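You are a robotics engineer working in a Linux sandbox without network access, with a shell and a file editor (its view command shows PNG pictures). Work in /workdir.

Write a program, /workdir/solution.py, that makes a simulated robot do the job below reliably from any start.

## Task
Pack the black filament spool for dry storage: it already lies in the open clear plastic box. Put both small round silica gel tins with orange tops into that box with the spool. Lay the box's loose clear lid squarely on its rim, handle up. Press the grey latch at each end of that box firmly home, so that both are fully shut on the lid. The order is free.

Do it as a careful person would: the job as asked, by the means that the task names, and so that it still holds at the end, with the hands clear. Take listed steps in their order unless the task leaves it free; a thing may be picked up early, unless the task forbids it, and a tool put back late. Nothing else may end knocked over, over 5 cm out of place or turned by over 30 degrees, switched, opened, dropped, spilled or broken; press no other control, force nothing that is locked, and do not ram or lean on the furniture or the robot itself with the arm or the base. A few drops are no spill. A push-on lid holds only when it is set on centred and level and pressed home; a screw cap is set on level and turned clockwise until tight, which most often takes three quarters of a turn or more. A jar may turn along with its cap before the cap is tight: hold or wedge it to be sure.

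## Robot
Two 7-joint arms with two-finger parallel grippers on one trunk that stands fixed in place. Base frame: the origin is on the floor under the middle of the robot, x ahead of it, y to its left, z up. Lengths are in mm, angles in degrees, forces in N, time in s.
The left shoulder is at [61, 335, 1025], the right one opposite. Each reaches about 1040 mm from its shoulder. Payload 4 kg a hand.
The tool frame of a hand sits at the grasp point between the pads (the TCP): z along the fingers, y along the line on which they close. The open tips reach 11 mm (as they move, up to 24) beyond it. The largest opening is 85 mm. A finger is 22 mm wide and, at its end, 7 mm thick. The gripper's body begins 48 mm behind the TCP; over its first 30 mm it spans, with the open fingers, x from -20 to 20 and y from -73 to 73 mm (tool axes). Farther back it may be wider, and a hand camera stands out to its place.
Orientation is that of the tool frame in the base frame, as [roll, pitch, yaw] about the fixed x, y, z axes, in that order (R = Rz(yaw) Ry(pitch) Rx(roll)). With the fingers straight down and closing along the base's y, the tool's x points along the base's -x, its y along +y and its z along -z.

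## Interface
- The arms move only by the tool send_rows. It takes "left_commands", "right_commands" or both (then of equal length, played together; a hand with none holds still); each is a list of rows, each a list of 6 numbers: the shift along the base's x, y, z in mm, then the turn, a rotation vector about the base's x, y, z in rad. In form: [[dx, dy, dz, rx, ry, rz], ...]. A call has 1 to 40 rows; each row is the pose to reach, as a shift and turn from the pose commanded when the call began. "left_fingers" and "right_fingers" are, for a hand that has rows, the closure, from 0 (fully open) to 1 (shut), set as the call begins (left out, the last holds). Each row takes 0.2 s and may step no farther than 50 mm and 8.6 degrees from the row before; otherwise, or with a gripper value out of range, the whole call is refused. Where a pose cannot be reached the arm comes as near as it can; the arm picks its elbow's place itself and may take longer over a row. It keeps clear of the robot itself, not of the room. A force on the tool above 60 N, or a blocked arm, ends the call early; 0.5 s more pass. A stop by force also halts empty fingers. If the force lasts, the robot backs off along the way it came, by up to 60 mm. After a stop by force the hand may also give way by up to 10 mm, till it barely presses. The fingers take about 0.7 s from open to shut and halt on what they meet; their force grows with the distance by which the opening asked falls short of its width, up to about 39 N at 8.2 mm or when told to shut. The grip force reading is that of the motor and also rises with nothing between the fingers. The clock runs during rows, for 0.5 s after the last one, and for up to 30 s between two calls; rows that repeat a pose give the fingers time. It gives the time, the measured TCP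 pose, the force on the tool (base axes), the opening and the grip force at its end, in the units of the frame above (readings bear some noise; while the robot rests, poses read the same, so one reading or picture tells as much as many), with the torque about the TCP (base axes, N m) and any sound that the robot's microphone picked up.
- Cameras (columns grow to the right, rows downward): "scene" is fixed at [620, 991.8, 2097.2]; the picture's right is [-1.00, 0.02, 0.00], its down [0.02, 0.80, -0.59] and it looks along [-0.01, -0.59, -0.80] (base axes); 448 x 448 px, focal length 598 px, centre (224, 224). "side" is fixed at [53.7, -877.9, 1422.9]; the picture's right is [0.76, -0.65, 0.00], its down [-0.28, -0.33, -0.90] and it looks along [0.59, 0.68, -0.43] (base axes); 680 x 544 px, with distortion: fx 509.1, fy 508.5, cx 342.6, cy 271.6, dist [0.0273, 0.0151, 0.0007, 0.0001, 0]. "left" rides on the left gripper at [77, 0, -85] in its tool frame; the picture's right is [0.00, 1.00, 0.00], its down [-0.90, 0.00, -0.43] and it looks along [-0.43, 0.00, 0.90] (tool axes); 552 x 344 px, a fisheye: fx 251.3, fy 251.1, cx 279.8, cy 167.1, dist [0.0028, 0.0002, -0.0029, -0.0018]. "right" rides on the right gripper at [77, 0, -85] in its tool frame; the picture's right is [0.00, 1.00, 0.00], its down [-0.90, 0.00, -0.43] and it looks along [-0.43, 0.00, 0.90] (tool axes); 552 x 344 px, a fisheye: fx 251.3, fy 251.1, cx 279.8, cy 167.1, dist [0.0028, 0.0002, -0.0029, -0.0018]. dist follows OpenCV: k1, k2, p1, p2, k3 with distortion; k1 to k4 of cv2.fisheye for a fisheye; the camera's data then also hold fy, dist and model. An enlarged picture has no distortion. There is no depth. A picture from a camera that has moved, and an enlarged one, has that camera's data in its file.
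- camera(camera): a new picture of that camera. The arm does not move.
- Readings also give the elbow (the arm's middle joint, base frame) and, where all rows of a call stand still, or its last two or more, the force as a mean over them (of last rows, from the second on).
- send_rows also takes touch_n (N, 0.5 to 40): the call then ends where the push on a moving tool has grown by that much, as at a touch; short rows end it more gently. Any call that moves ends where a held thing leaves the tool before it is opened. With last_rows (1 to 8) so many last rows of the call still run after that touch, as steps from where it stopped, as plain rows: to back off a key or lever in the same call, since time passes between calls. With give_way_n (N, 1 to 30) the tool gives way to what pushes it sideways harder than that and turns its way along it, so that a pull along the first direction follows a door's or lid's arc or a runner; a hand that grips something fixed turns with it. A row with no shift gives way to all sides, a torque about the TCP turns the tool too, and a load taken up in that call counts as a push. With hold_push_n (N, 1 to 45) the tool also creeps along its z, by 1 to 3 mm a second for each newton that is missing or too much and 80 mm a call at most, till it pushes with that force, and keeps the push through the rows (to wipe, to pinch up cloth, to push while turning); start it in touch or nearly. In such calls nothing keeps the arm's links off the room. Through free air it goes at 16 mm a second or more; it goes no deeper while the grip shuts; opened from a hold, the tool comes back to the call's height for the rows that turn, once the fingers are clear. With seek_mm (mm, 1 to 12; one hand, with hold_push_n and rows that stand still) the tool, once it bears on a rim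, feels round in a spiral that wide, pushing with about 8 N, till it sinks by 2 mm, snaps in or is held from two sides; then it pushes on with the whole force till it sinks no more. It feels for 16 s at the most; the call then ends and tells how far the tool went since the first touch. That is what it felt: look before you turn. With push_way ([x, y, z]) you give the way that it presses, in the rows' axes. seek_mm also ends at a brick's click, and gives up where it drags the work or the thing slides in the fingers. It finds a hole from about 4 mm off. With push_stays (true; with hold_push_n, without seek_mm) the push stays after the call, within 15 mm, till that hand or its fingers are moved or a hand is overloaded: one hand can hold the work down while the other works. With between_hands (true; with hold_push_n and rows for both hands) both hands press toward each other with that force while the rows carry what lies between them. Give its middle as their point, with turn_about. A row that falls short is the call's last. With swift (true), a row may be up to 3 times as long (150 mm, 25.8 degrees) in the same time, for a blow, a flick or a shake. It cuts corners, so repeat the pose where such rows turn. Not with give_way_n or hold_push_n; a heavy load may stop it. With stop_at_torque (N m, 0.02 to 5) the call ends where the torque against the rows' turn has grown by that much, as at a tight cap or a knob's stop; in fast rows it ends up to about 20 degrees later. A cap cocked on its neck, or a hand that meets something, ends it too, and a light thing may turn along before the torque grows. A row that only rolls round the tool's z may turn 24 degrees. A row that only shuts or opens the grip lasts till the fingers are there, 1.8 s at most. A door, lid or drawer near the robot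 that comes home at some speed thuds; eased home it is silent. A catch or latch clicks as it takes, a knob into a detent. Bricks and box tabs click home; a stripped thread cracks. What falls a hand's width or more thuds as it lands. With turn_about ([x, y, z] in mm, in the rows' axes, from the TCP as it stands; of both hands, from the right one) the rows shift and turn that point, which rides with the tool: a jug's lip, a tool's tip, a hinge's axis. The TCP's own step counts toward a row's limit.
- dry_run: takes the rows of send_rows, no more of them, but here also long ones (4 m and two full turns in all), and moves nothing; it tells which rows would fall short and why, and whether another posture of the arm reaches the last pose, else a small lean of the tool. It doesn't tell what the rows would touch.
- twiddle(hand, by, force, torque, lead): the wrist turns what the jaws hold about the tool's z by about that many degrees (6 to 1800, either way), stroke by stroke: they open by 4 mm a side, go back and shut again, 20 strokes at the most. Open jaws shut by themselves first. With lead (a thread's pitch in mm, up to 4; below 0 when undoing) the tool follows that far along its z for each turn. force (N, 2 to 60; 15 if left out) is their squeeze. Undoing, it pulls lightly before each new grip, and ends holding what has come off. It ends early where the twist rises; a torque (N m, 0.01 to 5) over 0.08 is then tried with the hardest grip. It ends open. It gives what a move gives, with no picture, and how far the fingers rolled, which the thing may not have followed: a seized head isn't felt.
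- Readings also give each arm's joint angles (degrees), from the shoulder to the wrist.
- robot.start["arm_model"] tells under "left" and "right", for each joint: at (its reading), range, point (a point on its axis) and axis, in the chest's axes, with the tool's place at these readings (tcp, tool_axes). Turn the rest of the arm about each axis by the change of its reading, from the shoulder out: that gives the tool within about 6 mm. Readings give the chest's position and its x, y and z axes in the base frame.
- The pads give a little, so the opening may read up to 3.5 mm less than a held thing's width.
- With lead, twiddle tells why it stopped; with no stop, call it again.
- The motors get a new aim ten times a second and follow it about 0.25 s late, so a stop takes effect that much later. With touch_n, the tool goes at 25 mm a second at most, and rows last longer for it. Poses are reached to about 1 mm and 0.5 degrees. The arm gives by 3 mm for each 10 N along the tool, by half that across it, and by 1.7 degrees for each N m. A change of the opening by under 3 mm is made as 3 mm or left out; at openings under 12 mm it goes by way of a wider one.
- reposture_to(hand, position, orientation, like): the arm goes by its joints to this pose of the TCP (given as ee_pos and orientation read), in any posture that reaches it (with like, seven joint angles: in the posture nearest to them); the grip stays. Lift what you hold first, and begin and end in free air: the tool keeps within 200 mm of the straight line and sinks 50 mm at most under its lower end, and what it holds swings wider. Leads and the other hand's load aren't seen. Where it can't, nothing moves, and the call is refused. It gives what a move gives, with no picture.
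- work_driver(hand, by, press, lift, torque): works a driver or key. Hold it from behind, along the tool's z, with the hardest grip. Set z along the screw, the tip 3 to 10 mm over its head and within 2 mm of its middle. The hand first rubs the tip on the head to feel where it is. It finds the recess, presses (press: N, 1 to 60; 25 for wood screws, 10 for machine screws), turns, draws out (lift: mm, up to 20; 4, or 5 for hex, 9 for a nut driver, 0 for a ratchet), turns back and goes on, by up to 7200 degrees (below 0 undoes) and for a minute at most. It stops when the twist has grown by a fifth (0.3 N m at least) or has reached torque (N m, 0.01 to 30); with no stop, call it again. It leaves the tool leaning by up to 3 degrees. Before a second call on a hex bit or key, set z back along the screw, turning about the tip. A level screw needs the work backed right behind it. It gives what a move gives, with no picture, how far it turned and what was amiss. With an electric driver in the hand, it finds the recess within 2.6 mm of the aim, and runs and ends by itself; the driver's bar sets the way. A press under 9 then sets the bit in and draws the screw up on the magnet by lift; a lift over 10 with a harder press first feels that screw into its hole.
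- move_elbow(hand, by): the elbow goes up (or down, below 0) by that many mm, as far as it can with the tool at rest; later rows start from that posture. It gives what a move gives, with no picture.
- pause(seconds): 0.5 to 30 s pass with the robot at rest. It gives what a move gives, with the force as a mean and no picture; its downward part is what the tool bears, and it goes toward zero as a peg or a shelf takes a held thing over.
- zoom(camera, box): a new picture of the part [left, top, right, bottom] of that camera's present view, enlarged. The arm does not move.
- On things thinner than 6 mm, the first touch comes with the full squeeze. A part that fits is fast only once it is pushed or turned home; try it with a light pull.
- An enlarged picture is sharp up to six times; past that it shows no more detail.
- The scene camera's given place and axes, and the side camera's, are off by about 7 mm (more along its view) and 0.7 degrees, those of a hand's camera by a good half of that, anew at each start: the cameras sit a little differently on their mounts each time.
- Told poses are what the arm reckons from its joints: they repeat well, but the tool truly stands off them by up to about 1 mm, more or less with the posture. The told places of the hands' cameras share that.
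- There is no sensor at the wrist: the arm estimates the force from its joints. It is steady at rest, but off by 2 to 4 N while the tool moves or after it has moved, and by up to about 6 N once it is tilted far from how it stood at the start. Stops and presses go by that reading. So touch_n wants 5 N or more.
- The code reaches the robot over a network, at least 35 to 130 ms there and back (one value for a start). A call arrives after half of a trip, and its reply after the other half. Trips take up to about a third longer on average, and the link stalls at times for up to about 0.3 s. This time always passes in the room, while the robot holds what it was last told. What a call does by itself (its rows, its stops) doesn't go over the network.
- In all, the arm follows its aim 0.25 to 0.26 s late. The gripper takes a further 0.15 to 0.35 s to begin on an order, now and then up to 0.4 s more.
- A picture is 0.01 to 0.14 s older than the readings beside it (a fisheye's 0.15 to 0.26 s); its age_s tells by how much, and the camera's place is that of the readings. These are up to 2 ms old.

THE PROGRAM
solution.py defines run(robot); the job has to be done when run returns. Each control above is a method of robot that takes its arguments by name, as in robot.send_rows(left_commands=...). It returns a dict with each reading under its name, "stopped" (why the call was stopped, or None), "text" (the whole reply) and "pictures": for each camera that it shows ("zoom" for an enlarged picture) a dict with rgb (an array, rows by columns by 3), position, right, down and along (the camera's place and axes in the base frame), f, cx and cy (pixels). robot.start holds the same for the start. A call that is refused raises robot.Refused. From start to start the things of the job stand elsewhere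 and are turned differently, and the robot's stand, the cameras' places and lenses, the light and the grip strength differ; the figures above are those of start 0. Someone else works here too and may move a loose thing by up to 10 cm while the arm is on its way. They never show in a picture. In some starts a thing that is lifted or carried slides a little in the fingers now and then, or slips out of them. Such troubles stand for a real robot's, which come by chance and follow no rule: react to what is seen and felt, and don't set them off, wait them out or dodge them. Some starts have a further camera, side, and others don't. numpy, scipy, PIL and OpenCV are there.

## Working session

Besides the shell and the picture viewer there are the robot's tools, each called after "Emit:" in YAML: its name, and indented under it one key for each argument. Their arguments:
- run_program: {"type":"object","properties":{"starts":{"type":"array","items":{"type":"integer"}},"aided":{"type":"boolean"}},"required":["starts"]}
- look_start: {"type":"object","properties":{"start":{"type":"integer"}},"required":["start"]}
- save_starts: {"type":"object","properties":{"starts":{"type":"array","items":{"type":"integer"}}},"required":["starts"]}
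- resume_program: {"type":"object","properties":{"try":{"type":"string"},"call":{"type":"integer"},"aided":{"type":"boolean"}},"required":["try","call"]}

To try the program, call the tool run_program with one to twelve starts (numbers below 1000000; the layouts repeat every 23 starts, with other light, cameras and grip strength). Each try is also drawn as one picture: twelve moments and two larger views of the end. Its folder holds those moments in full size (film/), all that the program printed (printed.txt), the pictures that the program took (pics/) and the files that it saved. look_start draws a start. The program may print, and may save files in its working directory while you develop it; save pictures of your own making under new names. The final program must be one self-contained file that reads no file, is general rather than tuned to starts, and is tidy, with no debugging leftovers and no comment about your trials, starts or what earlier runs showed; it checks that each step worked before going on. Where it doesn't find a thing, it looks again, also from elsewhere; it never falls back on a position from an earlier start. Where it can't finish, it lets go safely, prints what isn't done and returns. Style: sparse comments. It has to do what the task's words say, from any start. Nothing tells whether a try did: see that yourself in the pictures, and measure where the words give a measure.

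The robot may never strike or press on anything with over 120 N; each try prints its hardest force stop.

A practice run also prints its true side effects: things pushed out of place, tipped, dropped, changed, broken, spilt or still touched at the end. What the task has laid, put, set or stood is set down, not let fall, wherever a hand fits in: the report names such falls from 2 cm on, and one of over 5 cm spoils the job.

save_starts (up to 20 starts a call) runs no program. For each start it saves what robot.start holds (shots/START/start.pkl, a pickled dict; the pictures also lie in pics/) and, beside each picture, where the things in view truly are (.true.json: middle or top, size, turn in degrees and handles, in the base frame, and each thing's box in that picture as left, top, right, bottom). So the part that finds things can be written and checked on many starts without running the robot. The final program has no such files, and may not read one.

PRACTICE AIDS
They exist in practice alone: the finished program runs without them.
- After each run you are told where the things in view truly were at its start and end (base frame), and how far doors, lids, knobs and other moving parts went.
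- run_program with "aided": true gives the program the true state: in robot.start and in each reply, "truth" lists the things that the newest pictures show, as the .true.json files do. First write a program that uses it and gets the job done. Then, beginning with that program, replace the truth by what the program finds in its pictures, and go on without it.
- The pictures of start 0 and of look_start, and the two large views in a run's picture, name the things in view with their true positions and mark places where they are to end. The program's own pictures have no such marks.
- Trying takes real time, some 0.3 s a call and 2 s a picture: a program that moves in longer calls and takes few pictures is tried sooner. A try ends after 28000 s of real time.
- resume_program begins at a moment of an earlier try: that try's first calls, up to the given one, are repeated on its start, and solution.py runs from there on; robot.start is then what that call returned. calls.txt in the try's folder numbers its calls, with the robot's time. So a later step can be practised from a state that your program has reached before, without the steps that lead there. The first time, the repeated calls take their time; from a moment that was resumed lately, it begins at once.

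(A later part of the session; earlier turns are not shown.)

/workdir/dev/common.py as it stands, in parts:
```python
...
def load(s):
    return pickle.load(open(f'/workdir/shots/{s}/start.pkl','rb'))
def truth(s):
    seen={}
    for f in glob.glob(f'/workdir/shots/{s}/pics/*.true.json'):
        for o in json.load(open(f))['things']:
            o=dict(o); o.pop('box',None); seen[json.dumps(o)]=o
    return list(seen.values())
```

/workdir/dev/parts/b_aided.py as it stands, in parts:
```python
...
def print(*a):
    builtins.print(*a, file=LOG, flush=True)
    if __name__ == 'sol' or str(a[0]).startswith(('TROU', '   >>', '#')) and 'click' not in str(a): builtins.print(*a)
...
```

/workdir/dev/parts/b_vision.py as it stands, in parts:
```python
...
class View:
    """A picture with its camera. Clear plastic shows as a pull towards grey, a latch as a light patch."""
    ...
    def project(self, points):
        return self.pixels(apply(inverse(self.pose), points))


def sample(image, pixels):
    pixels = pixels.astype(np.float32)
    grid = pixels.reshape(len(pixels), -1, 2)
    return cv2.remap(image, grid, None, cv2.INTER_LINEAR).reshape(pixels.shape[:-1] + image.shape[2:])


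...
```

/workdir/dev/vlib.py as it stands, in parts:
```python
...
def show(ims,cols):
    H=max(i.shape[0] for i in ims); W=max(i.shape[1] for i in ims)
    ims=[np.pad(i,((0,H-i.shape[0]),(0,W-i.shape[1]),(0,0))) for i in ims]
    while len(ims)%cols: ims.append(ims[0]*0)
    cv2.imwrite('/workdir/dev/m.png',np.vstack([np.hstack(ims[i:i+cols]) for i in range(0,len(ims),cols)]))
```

```bash
cd /workdir/dev; cat parts/d_job.py
```

```text
CAMERA = np.array([77.0, 0.0, -85.0])
CAMERA_LEAN = 25.4
TIN_OPENING, TIN_RELEASE, LID_OPENING = 74, 62, 24


def tip_depth(lean, opening):
    """How far the fingers' lowest corner lies under the tool point."""
    reach = 26.5 - 14 * (opening / 85.0) ** 2.5
    return reach * np.cos(np.radians(lean)) + 12 * abs(np.sin(np.radians(lean)))


def pinch(slope, swing, upper):
    """In the lid's frame: one finger under the handle and one over it, reaching in from the short end."""
    T = pose(turn=(-slope, 0, 0)) @ pose(turn=(0, 0, -swing)) @ pose(turn=(-90, 0, 0)) @ pose(turn=(0, 0, 90 * (upper + 1)))
    return shifted(T, (-np.clip(1.2 * swing, -20, 20), HANDLE_Y, HANDLE_Z) - 8 * T[:3, 2])


def cheapest(routes):
    return min((r for r in routes if r), key=lambda r: r.cost, default=None)


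class Job:
    def __init__(self, robot):
        self.robot = robot
        self.arms = [Arm(robot, side) for side in ('left', 'right')]
        self.eyes = Eyes(robot)
        self.lidded = False

    def obstacles(self, tins=()):
        things = [(*t[:2], TIN_RADIUS, t[2] + TIN_HEIGHT / 2) for t in tins]
        things.append((*self.eyes.spool[:2], SPOOL_RADIUS, DESK + SPOOL_TOP))
        return Obstacles(self.eyes.box, things, self.lidded)

    def other(self, arm):
        return self.arms[arm is self.arms[0]]

    def make_way(self, route, load=((0, 0, 0),)):
        """Takes the other hand out of the way of this route, and of a load given in the tool's frame."""
        arm, worker = self.other(route.arm), route.arm
        chain = [worker.aim, *route.poses]
        chain = [between(A, B, k / 4) for A, B in zip(chain, chain[1:]) for k in range(1, 5)]
        wrists = np.array([apply(T, (0, 0, -worker.model.hand_length)) for T in chain])
        points = np.concatenate([apply(T, [(0, 0, -140), *load]) for T in chain]
                                + [wrists + s * (worker.model.shoulder + 250 * UP - wrists) for s in (0, 0.25, 0.5)])

        def room(T):
            return np.linalg.norm(apply(T, [(0, 0, -d) for d in (0, 100, 200, 290)])[:, None] - points, axis=-1).min()

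        if room(arm.aim) > 250:
            return
        arm.rise()
        shoulder = arm.model.shoulder
        places = [tool((*(shoulder + radius * towards(np.sign(shoulder[1]) * turn))[:2], TRAVEL + 80), heading, 10)
                  for radius in (340, 440, 540) for turn in (0, 20, 40, 60) for heading in range(0, 360, 60)]
        way = arm.best_route([Route([T], max(0, 290 - room(T)) + apart(arm.aim, T)[0] / 80 + apart(arm.aim, T)[1] / 30)
                              for T in places], self.obstacles())
        print('#park', arm.side, way and (way.poses[0][:3, 3].round(), room(way.poses[0]).round(), way.posture is not None))
        if way:
            arm.begin(way)

    def view(self, arm, target, distance, turn=0.0):
        """Points the hand camera at the target from about that distance, turned that much from the arm's line."""
        line = bearing(target - arm.model.shoulder)
        routes = []
        for scale, slant, share in itertools.product((1, 0.85, 1.15), (0, 12, 24, 36, 48), (1, 0.7, 0.4)):
            heading = line + share * turn
            ray = np.sin(np.radians(slant)) * towards(heading) - np.cos(np.radians(slant)) * UP
            T = tool((0, 0, 0), heading, slant + CAMERA_LEAN - 8)
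            T = shifted(T, target - scale * distance * ray - apply(T, CAMERA))
            if T[2, 3] > TRAVEL - 40:
                routes.append(Route([T], 40 * abs(scale - 1) + slant / 3 + (1 - share) * abs(turn) / 2))
        route = arm.best_route(routes, self.obstacles())
        if not route:
            return False
        self.make_way(route)
        arm.rise()
        arm.begin(route, opening=85)
        print('view', arm.side, route.poses[0][:3, 3].round(), route.cost, route.posture is not None, arm.joints)
        return True

    def study_box(self, arm):
        for turn in (-45, 45, 0):
            if self.view(arm, apply(self.eyes.box, [0, 0, RIM]), 400, turn):
                self.eyes.look(arm.side, 'box')

    def in_box(self, tin):
        return bool(np.all(abs(apply(inverse(self.eyes.box), tin)[:2]) < FLOOR_HALF))

    def tin_routes(self, arm, tin, others, spots):
        """Ways to carry the tin to one of the spots, each given with a cost of its own."""
        obstacles, routes = self.obstacles(others), []
        line = bearing(tin - arm.model.shoulder)

        def grip(lean):
            return tool((-12 * np.sin(np.radians(lean)), 0, tip_depth(lean, 2 * TIN_RADIUS) + 2), 0, lean)

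        def shafts(bases, headings, T, slant, opening, wanted):
            """The grip at each base and heading, and the cost of going out: slant mm along the fingers, then up."""
            turns = np.array([flat(0, 0, 0, h) for h in headings])
            rises = np.r_[0, 20, np.linspace(45, TRAVEL - 30 - bases[0][2] - T[2, 3], 10)]
            shaft = np.array([raised(drawn_back(T, T[2, 3] + min(z, slant)), T[2, 3] + z) for z in rises])
            poses = np.array([pose(base) for base in bases])[:, None, None] @ (turns[:, None] @ shaft)
            room = hand_clearance(poses, opening, obstacles).min(-1)
            stretch = abs(arm.model.stretch(poses) - 0.68).max(-1)
            costs = 1.5 * np.maximum(0, wanted - room) + 200 * np.maximum(0, stretch - 0.24)
            return poses[:, :, 0], np.where((room > 6) & (stretch < 0.305), costs, np.inf)

        fine, coarse = np.arange(0, 360, 7.5), np.arange(0, 360, 15)
        for lean in (0, 10, 20, 30, 40, 50, 58, -10, -20):
            starts = [(slant, *shafts([tin - TIN_HEIGHT / 2 * UP], fine, grip(lean), slant, TIN_OPENING, 20))
                      for slant in ((0,) if self.in_box(spots[0][0]) else (0, 70))]
            if not any(np.isfinite(costs).any() for _, _, costs in starts):
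                continue
            tip = max(0, lean - 30) * self.in_box(spots[0][0])
            setting = pose((TIN_RADIUS, 0, 0), (0, tip, 0)) @ pose((-TIN_RADIUS, 0, 0)) @ grip(lean)
            places, place_costs = shafts([s for s, _ in spots], coarse, setting, np.inf, TIN_RELEASE, 25)
            place_costs += np.array([cost for _, cost in spots])[:, None]
            for slant, (picks,), (pick_costs,) in starts:
                for pick, heading, cost in zip(picks, fine, pick_costs):
                    costs = cost + place_costs + abs(wrap(coarse - heading)) / 20
                    for k in np.argsort(costs.min(0))[:7:2]:
                        if not np.isfinite(costs[:, k].min()):
                            break
                        place = places[costs[:, k].argmin(), k]
                        near = raised(drawn_back(pick, pick[2, 3] + slant), pick[2, 3] + 70)
                        high = DESK + RIM + 60 if self.in_box(place[:3, 3]) else pick[2, 3] + 12
                        routes.append(Route([raised(near, TRAVEL - 30), near, pick, shifted(pick, 12 * UP), raised(pick, high),
                                             drawn_back(place, high), place, drawn_back(place, TRAVEL - 30)],
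                                            costs[:, k].min() + abs(wrap(heading - line)) / 25 + abs(lean - 15) / 5
                                            + slant / 20 + tip / 4))
        return routes

    def tin_plan(self, tin, others, spots):
        obstacles = self.obstacles(others)
        spots = [(s, cost) for s, cost in spots if obstacles(s + 10 * UP) > TIN_RADIUS + 20]
        return cheapest(arm.best_route(self.tin_routes(arm, tin, others, spots), obstacles) for arm in self.arms if spots)

    def tin_route(self, tin, others):
        """Into the box; failing that, along the desk to a place from which there is a way into it."""
        box = self.eyes.box
        grid = [apply(box, (x, y, FLOOR)) for x in range(-75, 101, 25) for y in range(-150, 151, 25)]
        spots = [(s, 0 if any(map(self.in_box, others)) else 20 - np.linalg.norm(s - self.eyes.spool) / 12) for s in grid]
        route = self.tin_plan(tin, others, spots)
        x, y, _ = apply(inverse(box), tin)
        for along in (-150, 150, -220, 220, -300, 300):
            if route:
                break
            stop = apply(box, (x, y + along, 0))
            if slab_distance(abs(apply(inverse(self.eyes.lid), stop)[:2]) - LID_HALF) > 60:
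                onward = self.tin_plan(stop + TIN_HEIGHT / 2 * UP, others, spots)
                route = onward and onward.cost < 60 and self.tin_plan(tin, others, [(stop, 0)])
        return route

    def put_tin(self, index):
        eyes = self.eyes
        route = self.tin_route(eyes.tins[index], [t for k, t in enumerate(eyes.tins) if k != index])
        if not route:
            raise Trouble('no way to reach a tin')
        arm = route.arm
        print('tin route', arm.side, route.cost, route.posture, [(T[:3, 3].round().tolist(), round(yaw_of(T)), round(180 - tilt_of(T))) for T in route.poses[[2, 6]]])
        self.make_way(route)
        arm.rise()
        was = eyes.tins[index].copy()
        arm.begin(route, TIN_OPENING)
        eyes.look(arm.side, 'tin_high')
        if np.linalg.norm(eyes.tins[index] - was) > 6:
            raise Trouble('the tin was moved')
        _, near, pick, lifted, up, across, place, out = route.poses
        arm.move(near, rest=2)
        eyes.look(arm.side, 'tin_near')
        if np.linalg.norm(eyes.tins[index] - was) > 6:
            raise Trouble('the tin was moved')
        arm.move(pick, step=10, touch=12)
        arm.grip(0)
        print('grip', arm.width, arm.at[:3, 3], arm.force)
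        if abs(arm.width - 47) > 4:
            arm.grip(TIN_OPENING)
            raise Trouble('missed the tin')
        try:
            arm.move(lifted, step=8, rest=2)
            eyes.look(arm.side, 'tin_held')
            arm.move(up, across, step=30, rest=2)
            eyes.look(arm.side, 'tin_across')
            print('across', arm.width)
            arm.move(drawn_back(place, min(across[2, 3], place[2, 3] + 25)), step=30, rest=2)
            eyes.look(arm.side, 'tin_low')
            arm.move(place, step=5, touch=8)
        except Trouble:
            print('width', arm.width, arm.at[:3, 3])
            eyes.look(arm.side, 'tin_lost')
            raise
        print('placed', arm.width, arm.at[:3, 3], arm.force)
        arm.grip(TIN_RELEASE)
        arm.move(drawn_back(place, place[2, 3] + 90), step=25, rest=2)
        eyes.look(arm.side, 'tin_placed')
        arm.move(out, rest=2)
        eyes.look(arm.side, 'tin_out')
        if not self.in_box(eyes.tins[index]):
            raise Trouble('not in the box yet')

    def lid_gap(self, lid):
        """How far the lid is from the box and its latches, seen from above."""
        x, y = apply(inverse(self.eyes.box) @ lid, outline(LID_HALF, count=21))[:, :2].T
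        return min(slab_distance([abs(x) - BOX_HALF[0], abs(y) - BOX_HALF[1]]).min(),
                   slab_distance([abs(x) - LATCH_HALF, abs(y) - PIVOT_Y - 54]).min())

    def lid_routes(self, arm, lid):
        box, obstacles = self.eyes.box, self.obstacles()
        local = apply(inverse(box), lid[:3, 3])
        away = box[:3, 1] * np.sign(local[1]) if abs(local[1]) > BOX_HALF[1] else box[:3, 0] * np.sign(local[0])
        aside = next((d for d in range(0, 150, 10) if self.lid_gap(shifted(lid, d * away)) > 25), 150) * away
        back = -towards(bearing(lid[:3, 3] - arm.model.shoulder))
        back -= away * min(0.0, back @ away)
        carry, routes = DESK + RIM + 55, []
        for swing, upper, flip, pull in itertools.product(range(-50, 51, 10), (1, -1), (0, 180), (20, 70)):
            slope = 26 + 0.0048 * swing ** 2
            hold, pick = pinch(slope, swing, upper), lid @ pinch(slope + 4, swing, upper)
            seat = box @ flat(0, 0, RIM - SKIRT, flip)
            lifted = shifted(lid, 22 * UP)
            clear = shifted(lifted, aside + pull * back)
            high, above = raised(clear, carry), raised(seat, carry)
            middle = between(high, above, 0.5)
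            middle = shifted(middle, -70 * towards(bearing(middle[:3, 3] - arm.model.shoulder)))
            near = pick @ pose((0, 0, -50))
            poses = np.array([raised(near, TRAVEL - 20), near, pick] + [L @ hold for L in (lifted, clear, high, middle, above, seat)]
                             + [seat @ pinch(slope + 4, swing, upper) @ pose((0, 0, -50))])
            stretch = abs(arm.model.stretch(poses) - 0.68).max()
            if stretch > 0.3:
                continue
            column = np.array([between(poses[a], poses[a + 1], k / 6) for a in (0, 1, 4) for k in range(7)])
            room = hand_clearance(column, LID_OPENING, obstacles).min()
            if room > 10:
                routes.append(Route(poses, 0.8 * max(0, 40 - room) + 200 * max(0, stretch - 0.24) + swing ** 2 / 120
                                    + pull / 30 + apart(lid, seat)[1] / 20, hold=hold, flip=flip, lean=(swing, upper)))
        return routes

    def lid_plan(self, lid):
        return cheapest(arm.best_route(self.lid_routes(arm, lid), self.obstacles()) for arm in self.arms)

    def drag_lid(self):
        """Slides the lid along the desk to where a hand can take it by the handle's corner."""
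        lid, obstacles = self.eyes.lid, self.obstacles()
        handle = apply(lid, (0, HANDLE_Y, HANDLE_Z))
        arm = min(self.arms, key=lambda a: np.linalg.norm(handle - a.model.shoulder))
        line = bearing(arm.model.shoulder - handle)
        for length, turn in itertools.product((50, 75, 100, 125), (0, -35, 35, -70, 70)):
            goal = shifted(lid, length * towards(line + turn))
            if self.lid_gap(goal) < min(20, self.lid_gap(lid)):
                continue
            if not any(arm.model.stretch(r.poses).max() < 0.975 for r in self.lid_routes(arm, goal)) or not self.lid_plan(goal):
                continue
            routes = []
            for post, lean, roll in itertools.product((0, 180), (0, 15, 30), (0, -12, 12, -22, 22, -32, 32)):
                grip = tool((0, HANDLE_Y, HANDLE_Z + 5), post, lean, roll)
                pick, drop = lid @ grip, goal @ grip
                start = raised(shifted(pick, 120 * towards(line)), TRAVEL - 20)
                poses = np.array([start, pick @ pose((0, 0, -60)), pick, drop, drop @ pose((0, 0, -60)),
                                  raised(shifted(drop, 60 * towards(line)), TRAVEL - 20)])
                column = np.array([between(poses[a], poses[a + 1], k / 6) for a in range(5) for k in range(7)])
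                if hand_clearance(column, 40, obstacles).min() > 15:
                    routes.append(Route(poses, abs(roll) / 4 + abs(lean - 15) / 5 + 200 * max(0, arm.model.stretch(poses).max() - 0.93)))
            route = arm.best_route(routes, obstacles)
            if route:
                break
        else:
            raise Trouble('the lid is out of reach')
        print('drag', length, turn, route.cost)
        _, near, pick, drop, off, out = route.poses
        self.make_way(route)
        arm.rise()
        arm.begin(route, 40)
        arm.move(near, rest=2)
        self.eyes.look(arm.side, 'drag_near')
        arm.move(pick, step=10, touch=12)
        arm.grip(0)
        print('drag grip', arm.width)
        arm.move(drop, step=8, rest=1)
        arm.grip(40)
        arm.move(off, out, rest=2)
        self.eyes.look(arm.side, 'drag_done')

    def settle(self, arm, goal):
        for _ in range(3):
            shift, turn = difference(arm.at, goal)
            if np.linalg.norm(shift) < 0.6 and np.degrees(np.linalg.norm(turn)) < 0.15:
                break
            aim = shifted(arm.aim, shift)
            aim[:3, :3] = Rotation.from_rotvec(turn).as_matrix() @ aim[:3, :3]
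            arm.move(aim, rest=2)
            print('  settle', np.round(difference(arm.at, goal)[0], 1), np.degrees(difference(arm.at, goal)[1]).round(2))

    def put_lid(self):
        eyes = self.eyes
        arm = min(self.arms, key=lambda a: np.linalg.norm(eyes.lid[:3, 3] - a.model.shoulder))
        route = self.lid_plan(eyes.lid)
        if route:
            arm = route.arm
        if arm.side not in self.studied:
            self.study_box(arm); self.studied.add(arm.side)
        for turn in (0,):
            if self.view(arm, eyes.lid[:3, 3], 480, turn):
                eyes.look(arm.side, 'lid_view')
        route = self.lid_plan(eyes.lid)
        if not route:
            self.drag_lid()
            route = self.lid_plan(eyes.lid)
            if not route:
                raise Trouble('no way to take the lid')
        arm = route.arm
        print('lid route', arm.side, route.cost, route.posture, route.lean, route.flip, route.poses[:, :3, 3].round().tolist())
        self.make_way(route, apply(inverse(route.hold), outline(LID_HALF - 100, count=3)))
        arm.rise()
        was = eyes.lid.copy()
        arm.begin(route, LID_OPENING)
        eyes.look(arm.side, 'lid_high')
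        _, near, pick, lifted, clear, high, middle, above, seat, out = route.poses
        if apart(eyes.lid, was)[0] > 5:
            raise Trouble('the lid was moved')
        arm.move(near, rest=2)
        eyes.look(arm.side, 'lid_near')
        if apart(eyes.lid, was)[0] > 5:
            raise Trouble('the lid was moved')
        arm.move(pick, step=8, touch=12, rest=1)
        print('at pick', arm.at[:3, 3] - pick[:3, 3], arm.force)
        arm.grip(0)
        print('#grip', arm.side, route.lean, route.flip, arm.width, arm.squeeze)
        eyes.look(arm.side, 'lid_gripped')
        arm.move(lifted, step=5, rest=3)
        eyes.look(arm.side, 'lid_lifted')
        print('  tool', arm.at[:3, 3], arm.width)
        arm.move(clear, high, step=20, rest=3)
        eyes.look(arm.side, 'lid_up')
        arm.move(middle, step=20, rest=3)
        eyes.look(arm.side, 'lid_middle')
        arm.move(above, step=20, rest=3)
        eyes.look(arm.side, 'lid_above')
        print('  tool', arm.at[:3, 3], arm.width)
        eyes.look('scene', 'lid_above_scene')
        fix = (eyes.box[:3, 3] - eyes.lid[:3, 3] - (above[:3, 3] - arm.at[:3, 3])) * (1, 1, 0)
        seat = shifted(seat, fix)
        arm.move(shifted(seat, 25 * UP), step=8, rest=2)
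        self.settle(arm, shifted(seat, 25 * UP))
        eyes.look(arm.side, 'lid_hover')
        print('#hover', (np.array(eyes.lid_raw['centre']) - eyes.box[:3, 3]).round(), eyes.lid_raw['tilt'])
        arm.move(shifted(arm.aim, -27 * UP), step=4, touch=7, rest=2)
        for radius in (4, 8, 12):
            centre, chain = eyes.box, []
            for k in range(40):
                r, a = radius * min(1, (k + 1) / 10, (39 - k) / 6), k * 2 * np.pi / 13
                chain.append(centre @ flat(r * np.cos(a), r * np.sin(a), 0, r / 8 * np.sin(k * np.pi / 4)) @ inverse(centre) @ arm.aim)
            reply = self.robot.send_rows(**{arm.side + '_commands': arm.rows(chain)}, hold_push_n=6, push_way=[0, 0, -1])
            arm.read(reply); arm.aim = arm.at
            print('#seat', radius, (arm.at[:3, 3] - seat[:3, 3]).round(1))
            if arm.at[2, 3] - seat[2, 3] < 1.5:
                break
        eyes.look(arm.side, 'lid_down')
        out = arm.aim @ inverse(route.poses[-2]) @ out
        arm.move(out @ pose((0, 0, 50)), step=5)
        arm.grip(LID_OPENING)
        self.lidded = True
        arm.move(out, step=15, rest=2)
        eyes.look(arm.side, 'lid_released')
        if self.view(arm, apply(eyes.box, [0, 0, RIM]), 400, 0):
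            eyes.look(arm.side, 'lidded')

    def latch_routes(self, arm, end):
        hinge, routes = self.eyes.box @ latch_frame(end, 0), []
        inward = hinge[:3, 1]
        obstacles = Obstacles(self.eyes.box, lidded=True, latches=())
        for turn, lean, along in itertools.product((0, -15, 15, -30, 30, -42, 42, -52, 52, -62, 62), (56, 64, 72), (0, -35, 35)):
            T = tool((0, 0, 0), bearing(inward) + turn, lean)
            corners = apply(T, [(11, y, 25) for y in (-8, 8)])
            tip = corners[np.argmax(corners @ inward)]
            arc = [shifted(T, apply(self.eyes.box @ latch_frame(end, a), (along, -2, 37)) - tip)
                   for a in (105, 90, 75, 60, 45, 30, 15, 3)]
            near = shifted(arc[0], -45 * inward - 25 * T[:3, 2])
            poses = np.array([raised(near, TRAVEL - 20), near] + arc)
            stretch = arm.model.stretch(poses).max()
            balls = hand_balls(0)
            balls = balls[balls[:, 2] < -30]
            room = (obstacles(np.array([apply(P, balls[:, :3]) for P in poses])) - balls[:, 3]).min()
            if room > 5:
                routes.append(Route(poses, abs(turn) / 4 + abs(lean - 72) / 5 + abs(along) / 4 + 200 * max(0, stretch - 0.93)
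                                    + max(0, 20 - room), inward=inward, end=end, note=(turn, lean, along, room)))
        return routes

    def shut_latches(self):
        eyes = self.eyes
        options = [[arm.best_route(self.latch_routes(arm, end), self.obstacles()) for arm, end in zip(self.arms, ends)]
                   for ends in ((1, -1), (-1, 1))]
        options = [o for o in options if all(o)]
        if not options:
            raise Trouble('the latches are out of reach')
        routes = min(options, key=lambda o: sum(r.cost for r in o))
        for route in routes:
            arm = route.arm
            print('latch route', arm.side, route.end, route.cost, route.note, route.posture)
            arm.rise()
            arm.begin(route, 0)
            eyes.look(arm.side, 'latch_high')
            arm.move(route.poses[1], rest=2)
            eyes.look(arm.side, 'latch_near')
            print('  joints', arm.joints, arm.model.forward(arm.joints[None])[1][0, 3].round())
        for route in routes:
            arm = route.arm
            arm.move(route.poses[2], step=15, rest=3)
            route.rest = arm.force
            for T in route.poses[3:]:
                pass
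            arm.move(*route.poses[3:], step=6, rest=3, touch=12)
            print('  arc', arm.at[:3, 3] - route.poses[-1][:3, 3], arm.force - route.rest)
            eyes.look(arm.side, 'latch_pressed')
        for k in range(14):
            rows = {}
            for route in routes:
                arm = route.arm
                goal = shifted(arm.aim, 2 * route.inward)
                rows[arm.side + '_commands'] = arm.rows([goal] * 3)
                arm.aim = goal
            reply = self.robot.send_rows(**rows)
            for route in routes:
                route.arm.read(reply)
            push = [(r.rest - r.arm.force) @ r.inward for r in routes]
            print('  press', np.round(push, 1), [round((r.arm.at[:3, 3] - r.poses[-1][:3, 3]) @ r.inward, 1) for r in routes], [l for l in reply['text'].split('\n') if 'sound' in l or 'click' in l])
            if min(push) > 18 or max(push) > 30:
                break
        print('#press', k, np.round(push, 1), [round((r.arm.at[:3, 3] - r.poses[-1][:3, 3]) @ r.inward, 1) for r in routes])
        rows = {}
        for route in routes:
            arm = route.arm
            goals = [shifted(arm.aim, -d * route.inward) for d in (4, 10, 20, 35, 55, 70, 70, 70)]
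            rows[arm.side + '_commands'] = arm.rows(goals)
            arm.aim = goals[-1]
        reply = self.robot.send_rows(**rows)
        for route in routes:
            route.arm.read(reply)
            eyes.look(route.arm.side, 'latch_shut')
            route.arm.move(raised(route.arm.aim, TRAVEL - 20), rest=2)
            eyes.look(route.arm.side, 'latch_shut_high')
        eyes.look('scene', 'end_scene')

    def attempt(self, step, *args):
        for _ in range(5):
            try:
                return step(*args)
            except Trouble as trouble:
                print('TROUBLE', trouble)
                for arm in self.arms:
                    arm.rise()

    def run(self):
        arm = min(self.arms, key=lambda a: np.linalg.norm(self.eyes.box[:3, 3] - a.model.shoulder))
        self.study_box(arm); self.studied = {arm.side}
        for index in (0, 1):
            self.attempt(self.put_tin, index)
        self.attempt(self.put_lid)
        self.attempt(self.shut_latches)


def run(robot):
    np.set_printoptions(suppress=True, precision=2, legacy='1.25')
    send = robot.send_rows
    def spy(**kw):
        reply = send(**kw)
        extra = [l for l in reply['text'].split('\n') if not l.startswith(('left_', 'right_', 'chest', 't:', 'left joints', 'right joints'))]
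        if extra or reply['stopped']:
            print('   >>', reply['t'], str(extra)[:90])
        return reply
    robot.send_rows = spy
    Job(robot).run()
```

```bash
cd /workdir/dev; cat data.py looks.py meas.py common.py fake.py exp.sh; ls ../runs; cat ../start0/pics/000_left.json; python3 - <<'E'
import json
d=json.load(open('/workdir/shots/0/pics/000_scene.true.json'))
print(json.dumps(d)[:5000])
E
```

```text
import glob,os,json,numpy as np,cv2
from looks import looks
from meas import loadpic
def runs(pattern='0[01][2349]_start*'):
    return sorted(os.path.basename(d) for d in glob.glob('/workdir/runs/'+pattern) if os.path.exists(d+'/looks.json') and os.path.basename(d)[:3] in ('012','014','019'))
def tr(l,name):
    return [o for o in l['truth'] if o['name']==name]
import json,glob,os,numpy as np
from meas import loadpic
def looks(run):
    d=f'/workdir/runs/{run}'; L=json.load(open(d+'/looks.json'))
    fs=[f for f in sorted(glob.glob(d+'/pics/*.png'),key=lambda f:int(os.path.basename(f).split('_')[0])) if not os.path.basename(f).startswith('000')]
    assert len(fs)==len(L),(len(fs),len(L))
    for l,f in zip(L,fs): l['file']=f
    return L
if __name__=='__main__':
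    import sys,cv2
    cols=int(sys.argv[1]); ims=[]; sc=float(os.environ.get('SC',1))
    for a in sys.argv[2:]:
        run,tags=a.split(':'); L=looks(run)
        for t in tags.split(','):
            t,_,k=t.partition('#'); l=[l for l in L if l['tag']==t][int(k or -1)]
            im=cv2.resize(cv2.imread(l['file']),None,fx=sc,fy=sc,interpolation=cv2.INTER_CUBIC); cv2.putText(im,run+' '+t,(4,14),0,0.5,(0,255,255),1); ims.append(im)
    while len(ims)%cols: ims.append(ims[0]*0)
    cv2.imwrite('/workdir/dev/m.png',np.vstack([np.hstack(ims[i:i+cols]) for i in range(0,len(ims),cols)]))
import sys, json, cv2, numpy as np
sys.path.insert(0,'/workdir/dev')
from lib0 import project
def loadpic(f):
    p=json.load(open(f.replace('.png','.json')))
    p={k:(np.array(v) if isinstance(v,list) else v) for k,v in p.items()}
    p['rgb']=cv2.imread(f)[:,:,::-1].copy(); return p
def rectify(pic,o,ex,ey,xr,yr,res):
    xs=np.arange(xr[0],xr[1],res); ys=np.arange(yr[0],yr[1],res)
    P=np.asarray(o,float)+xs[None,:,None]*np.asarray(ex,float)+ys[:,None,None]*np.asarray(ey,float)
    uv=np.nan_to_num(project(pic,P),nan=-1).astype(np.float32)
    return cv2.remap(pic['rgb'],uv[...,0],uv[...,1],cv2.INTER_CUBIC)
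def grid(im,xr,yr,res,step=10):
    im=im[:,:,::-1].copy()
    for x in range(int(np.ceil(xr[0]/step))*step,int(xr[1]),step):
        u=int((x-xr[0])/res); cv2.line(im,(u,0),(u,8),(0,255,255),1); cv2.putText(im,str(x),(u-10,20),0,0.35,(0,255,255),1)
        for y in range(int(np.ceil(yr[0]/step))*step,int(yr[1]),step): cv2.circle(im,(u,int((y-yr[0])/res)),1,(0,255,0),-1)
    for y in range(int(np.ceil(yr[0]/step))*step,int(yr[1]),step):
        v=int((y-yr[0])/res); cv2.line(im,(0,v),(8,v),(0,255,255),1); cv2.putText(im,str(y),(10,v+4),0,0.35,(0,255,255),1)
    return im
import pickle, json, glob, numpy as np
def load(s):
    return pickle.load(open(f'/workdir/shots/{s}/start.pkl','rb'))
def truth(s):
    seen={}
    for f in glob.glob(f'/workdir/shots/{s}/pics/*.true.json'):
        for o in json.load(open(f))['things']:
            o=dict(o); o.pop('box',None); seen[json.dumps(o)]=o
    return list(seen.values())
# kinematic stand-in for the robot: checks plans without the simulator
import sys, time, numpy as np, importlib.util
from common import *
from scipy.spatial.transform import Rotation
def loadsol():
    spec=importlib.util.spec_from_file_location('sol','/workdir/solution.py'); m=importlib.util.module_from_spec(spec); spec.loader.exec_module(m); return m
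S=loadsol()
class Fake:
    fake=True
    class Refused(Exception): pass
    def __init__(s,n):
        s.start=load(n); s.T=truth(n); s.start['truth']=s.T
        s.k={a:S.Kinematics(s.start,a) for a in('left','right')}; s.q={a:s.k[a].zero[None].copy() for a in s.k}
        s.aim={a:s.k[a].forward(s.q[a])[0][0] for a in s.k}; s.w={a:85 for a in s.k}; s.t=0; s.held={}
    def reply(s):
        r={'stopped':None,'text':'t: 0','t':s.t,'truth':s.T}
        for a in s.k:
            T=s.k[a].forward(s.q[a])[0][0]
            r[a+'_ee_pos']=T[:3,3]; r[a+'_orientation']=Rotation.from_matrix(T[:3,:3]).as_euler('xyz',degrees=True)
            r[a+'_joint angles']=s.q[a][0].round(); r[a+'_width']=s.w[a]; r[a+'_ft_force']=[0,0,0]
        return r
    def send_rows(s,**kw):
        for a in s.k:
            if a+'_fingers' in kw:
                s.w[a]=85*(1-kw[a+'_fingers'])
                if kw[a+'_fingers']<1: s.held.pop(a,None)
                else:
                    for o in s.T:
                        P=S.flat(*o.get('centre',[0,0,0]),o.get('yaw',0))
                        if o['name']=='silica gel tin' and np.linalg.norm(P[:3,3]-s.aim[a][:3,3])<30: s.w[a]=47; s.held[a]=(o,S.inverse(s.aim[a])@P)
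                        if o['name']=='low storage box lid' and np.linalg.norm(S.apply(P,[0,-100,18])-s.aim[a][:3,3])<55: s.w[a]=10; s.held[a]=(o,S.inverse(s.aim[a])@P)
            base=s.aim[a]; prev=base
            for row in kw.get(a+'_commands',[]):
                T=base.copy(); T[:3,3]+=row[:3]; T[:3,:3]=Rotation.from_rotvec(row[3:]).as_matrix()@T[:3,:3]
                d,an=S.apart(prev,T); assert d<=50 and an<=8.6,(d,an); prev=T
                s.q[a],e,_=s.k[a].approach(s.q[a],T[None],5); s.aim[a]=T; s.t+=.2
            if a in s.held:
                o,G=s.held[a]; P=s.aim[a]@G; o['centre']=P[:3,3].round(1).tolist(); o['yaw']=round(S.yaw_of(P),1)
        return s.reply()
    def reposture_to(s,hand,position,orientation,like):
        s.q[hand]=np.array([like]); s.aim[hand]=s.k[hand].forward(s.q[hand])[0][0]; s.t+=5; return s.reply()
    def camera(s,camera):
        r=s.reply(); r['pictures']={camera:{'position':[0,0,0]}}; return r
if __name__=='__main__':
    for n in sys.argv[1:]:
        t=time.time(); f=Fake(int(n)); print('=====',n); S.run(f); print('cpu',time.time()-t,'robot',f.t)
#!/bin/bash
# usage: exp.sh file  -> solution.py = library + experiment
cd /workdir; python3 - "$1" <<'P'
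import sys,glob
s=''.join(open(f'/workdir/dev/parts/{n}.py').read() for n in ('a_geom','b_aided','c_motion','d_job'))
open('/workdir/solution.py','w').write(s[:s.index('def run(robot):')]+open(sys.argv[1]).read())
P
003_start0
004_start0
005_start0
006_start0
007_start0
008_start0
009_start0
010_start0
011_start0
012_start1
012_start2
012_start3
012_start4
012_start5
012_start6
013_start1
014_start10
014_start11
014_start12
014_start13
014_start14
014_start7
014_start8
014_start9
015_start12
016_start12
017_start12
018_start13
019_start11
019_start12
019_start14
019_start2
019_start8
019_start9
{"position": [294.2, 272.4, 1292.8], "right": [-0.0003, 1.0, -0.002], "down": [0.9042, 0.0011, 0.4271], "along": [0.4271, -0.0017, -0.9042], "f": 251.3, "cx": 279.8, "cy": 167.1, "fy": 251.1, "dist": [0.0028, 0.0002, -0.0029, -0.0018], "model": "fisheye", "age_s": 0.214}{"time_s": 0.0, "things": [{"name": "silica gel tin", "centre": [584.0, 492.0, 751.0], "size": [48.0, 48.0, 22.0], "yaw": 89.0, "tilt": 0, "foot_top_z": [740.0, 762.0], "box": [229, 391, 250, 415]}, {"name": "low storage box", "top": [800.0, 100.0, 744.0], "size": [285.0, 430.0], "yaw": 0.0}, {"name": "silica gel tin", "centre": [581.0, 275.0, 751.0], "size": [48.0, 48.0, 22.0], "yaw": 94.0, "tilt": 0, "foot_top_z": [740.0, 762.0], "box": [227, 308, 246, 329]}, {"name": "low storage box lid", "centre": [780.0, -400.0, 765.0], "size": [343.0, 498.0, 50.0], "yaw": -90.0, "tilt": 0, "foot_top_z": [740.0, 790.0], "handles": [[680.0, -400.0, 783.0]], "box": [81, 91, 247, 175]}, {"name": "low storage box rim", "top": [800.0, 100.0, 980.0], "size": [16.0, 12.0], "yaw": 0.0}, {"name": "low storage box front latch", "centre": [800.0, -182.0, 950.0], "handles": [[800.0, -199.0, 946.0]], "moves": "turns", "axis": [1.0, 0.0, 0.0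], "pivot": [800.0, -152.0, 940.0], "now": 70.0, "shut_open": [0.0, 70.0], "box": [117, 124, 181, 147]}, {"name": "low storage box back latch", "centre": [800.0, 382.0, 950.0], "handles": [[800.0, 399.0, 946.0]], "moves": "turns", "axis": [-1.0, 0.0, 0.0], "pivot": [800.0, 352.0, 940.0], "now": 70.0, "shut_open": [0.0, 70.0], "box": [94, 310, 177, 333]}]}
```

View /workdir/dev/m.png

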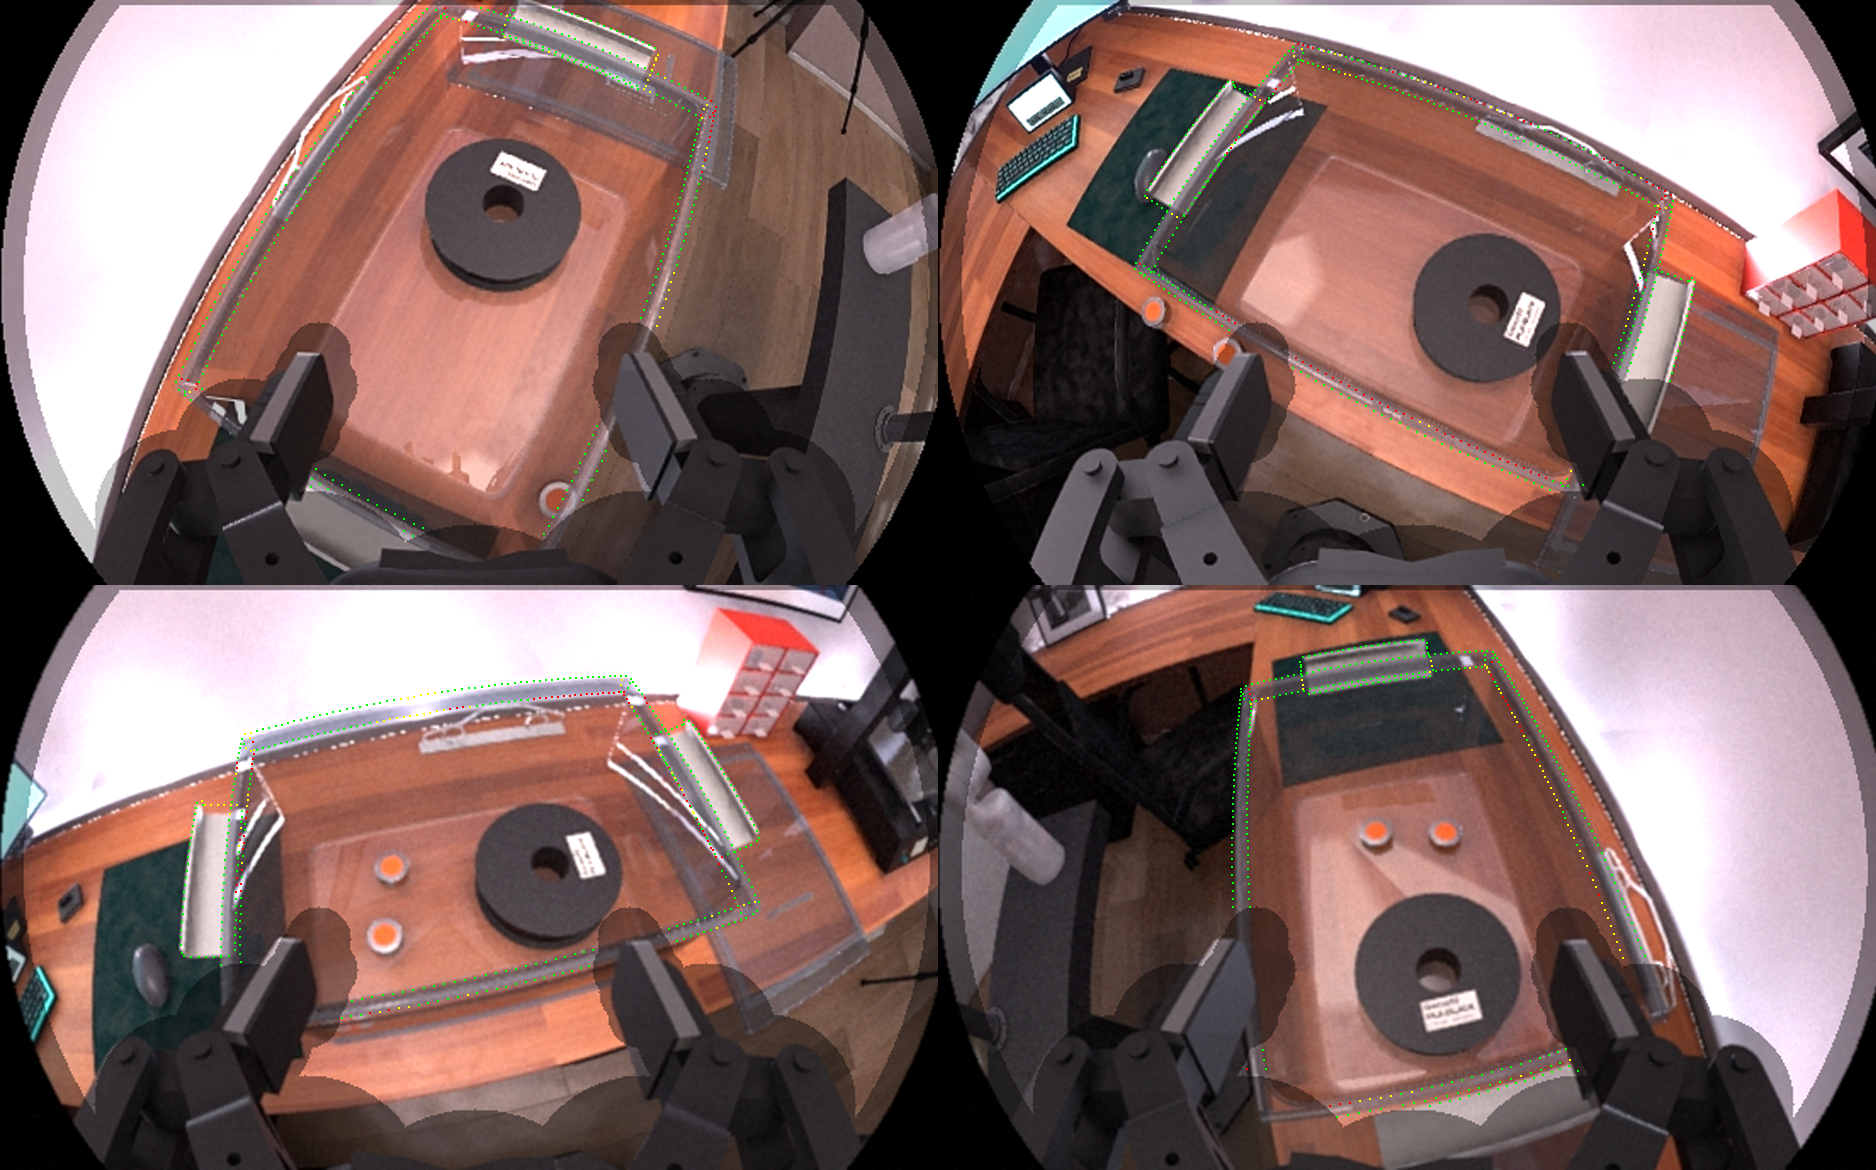

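```bash
cd /workdir/dev; cat > t_tin4.py <<'E'
from vlib import *
from common import *
def rect(v,c,half,res):
    g=np.arange(-half,half,res)+res/2
    P=np.stack(np.broadcast_arrays(g[None,:]+c[0],g[:,None]+c[1],c[2]),-1)
    return sample(v.picture['rgb'],v.project(P))
ims=[]
for s in range(0,32):
    st=load(s); T=[o for o in truth(s) if o['name']=='silica gel tin']
    for cam in ('scene','side','left'):
        if cam not in st['pictures']: continue
        v=View(st['pictures'][cam])
        for o in T[:2]:
            ims.append(rect(v,np.array(o['centre'])+(0,0,11),50,1)[:,:,::-1])
show(ims,18)
E
python3 t_tin4.py
```

```text
(no output)
```

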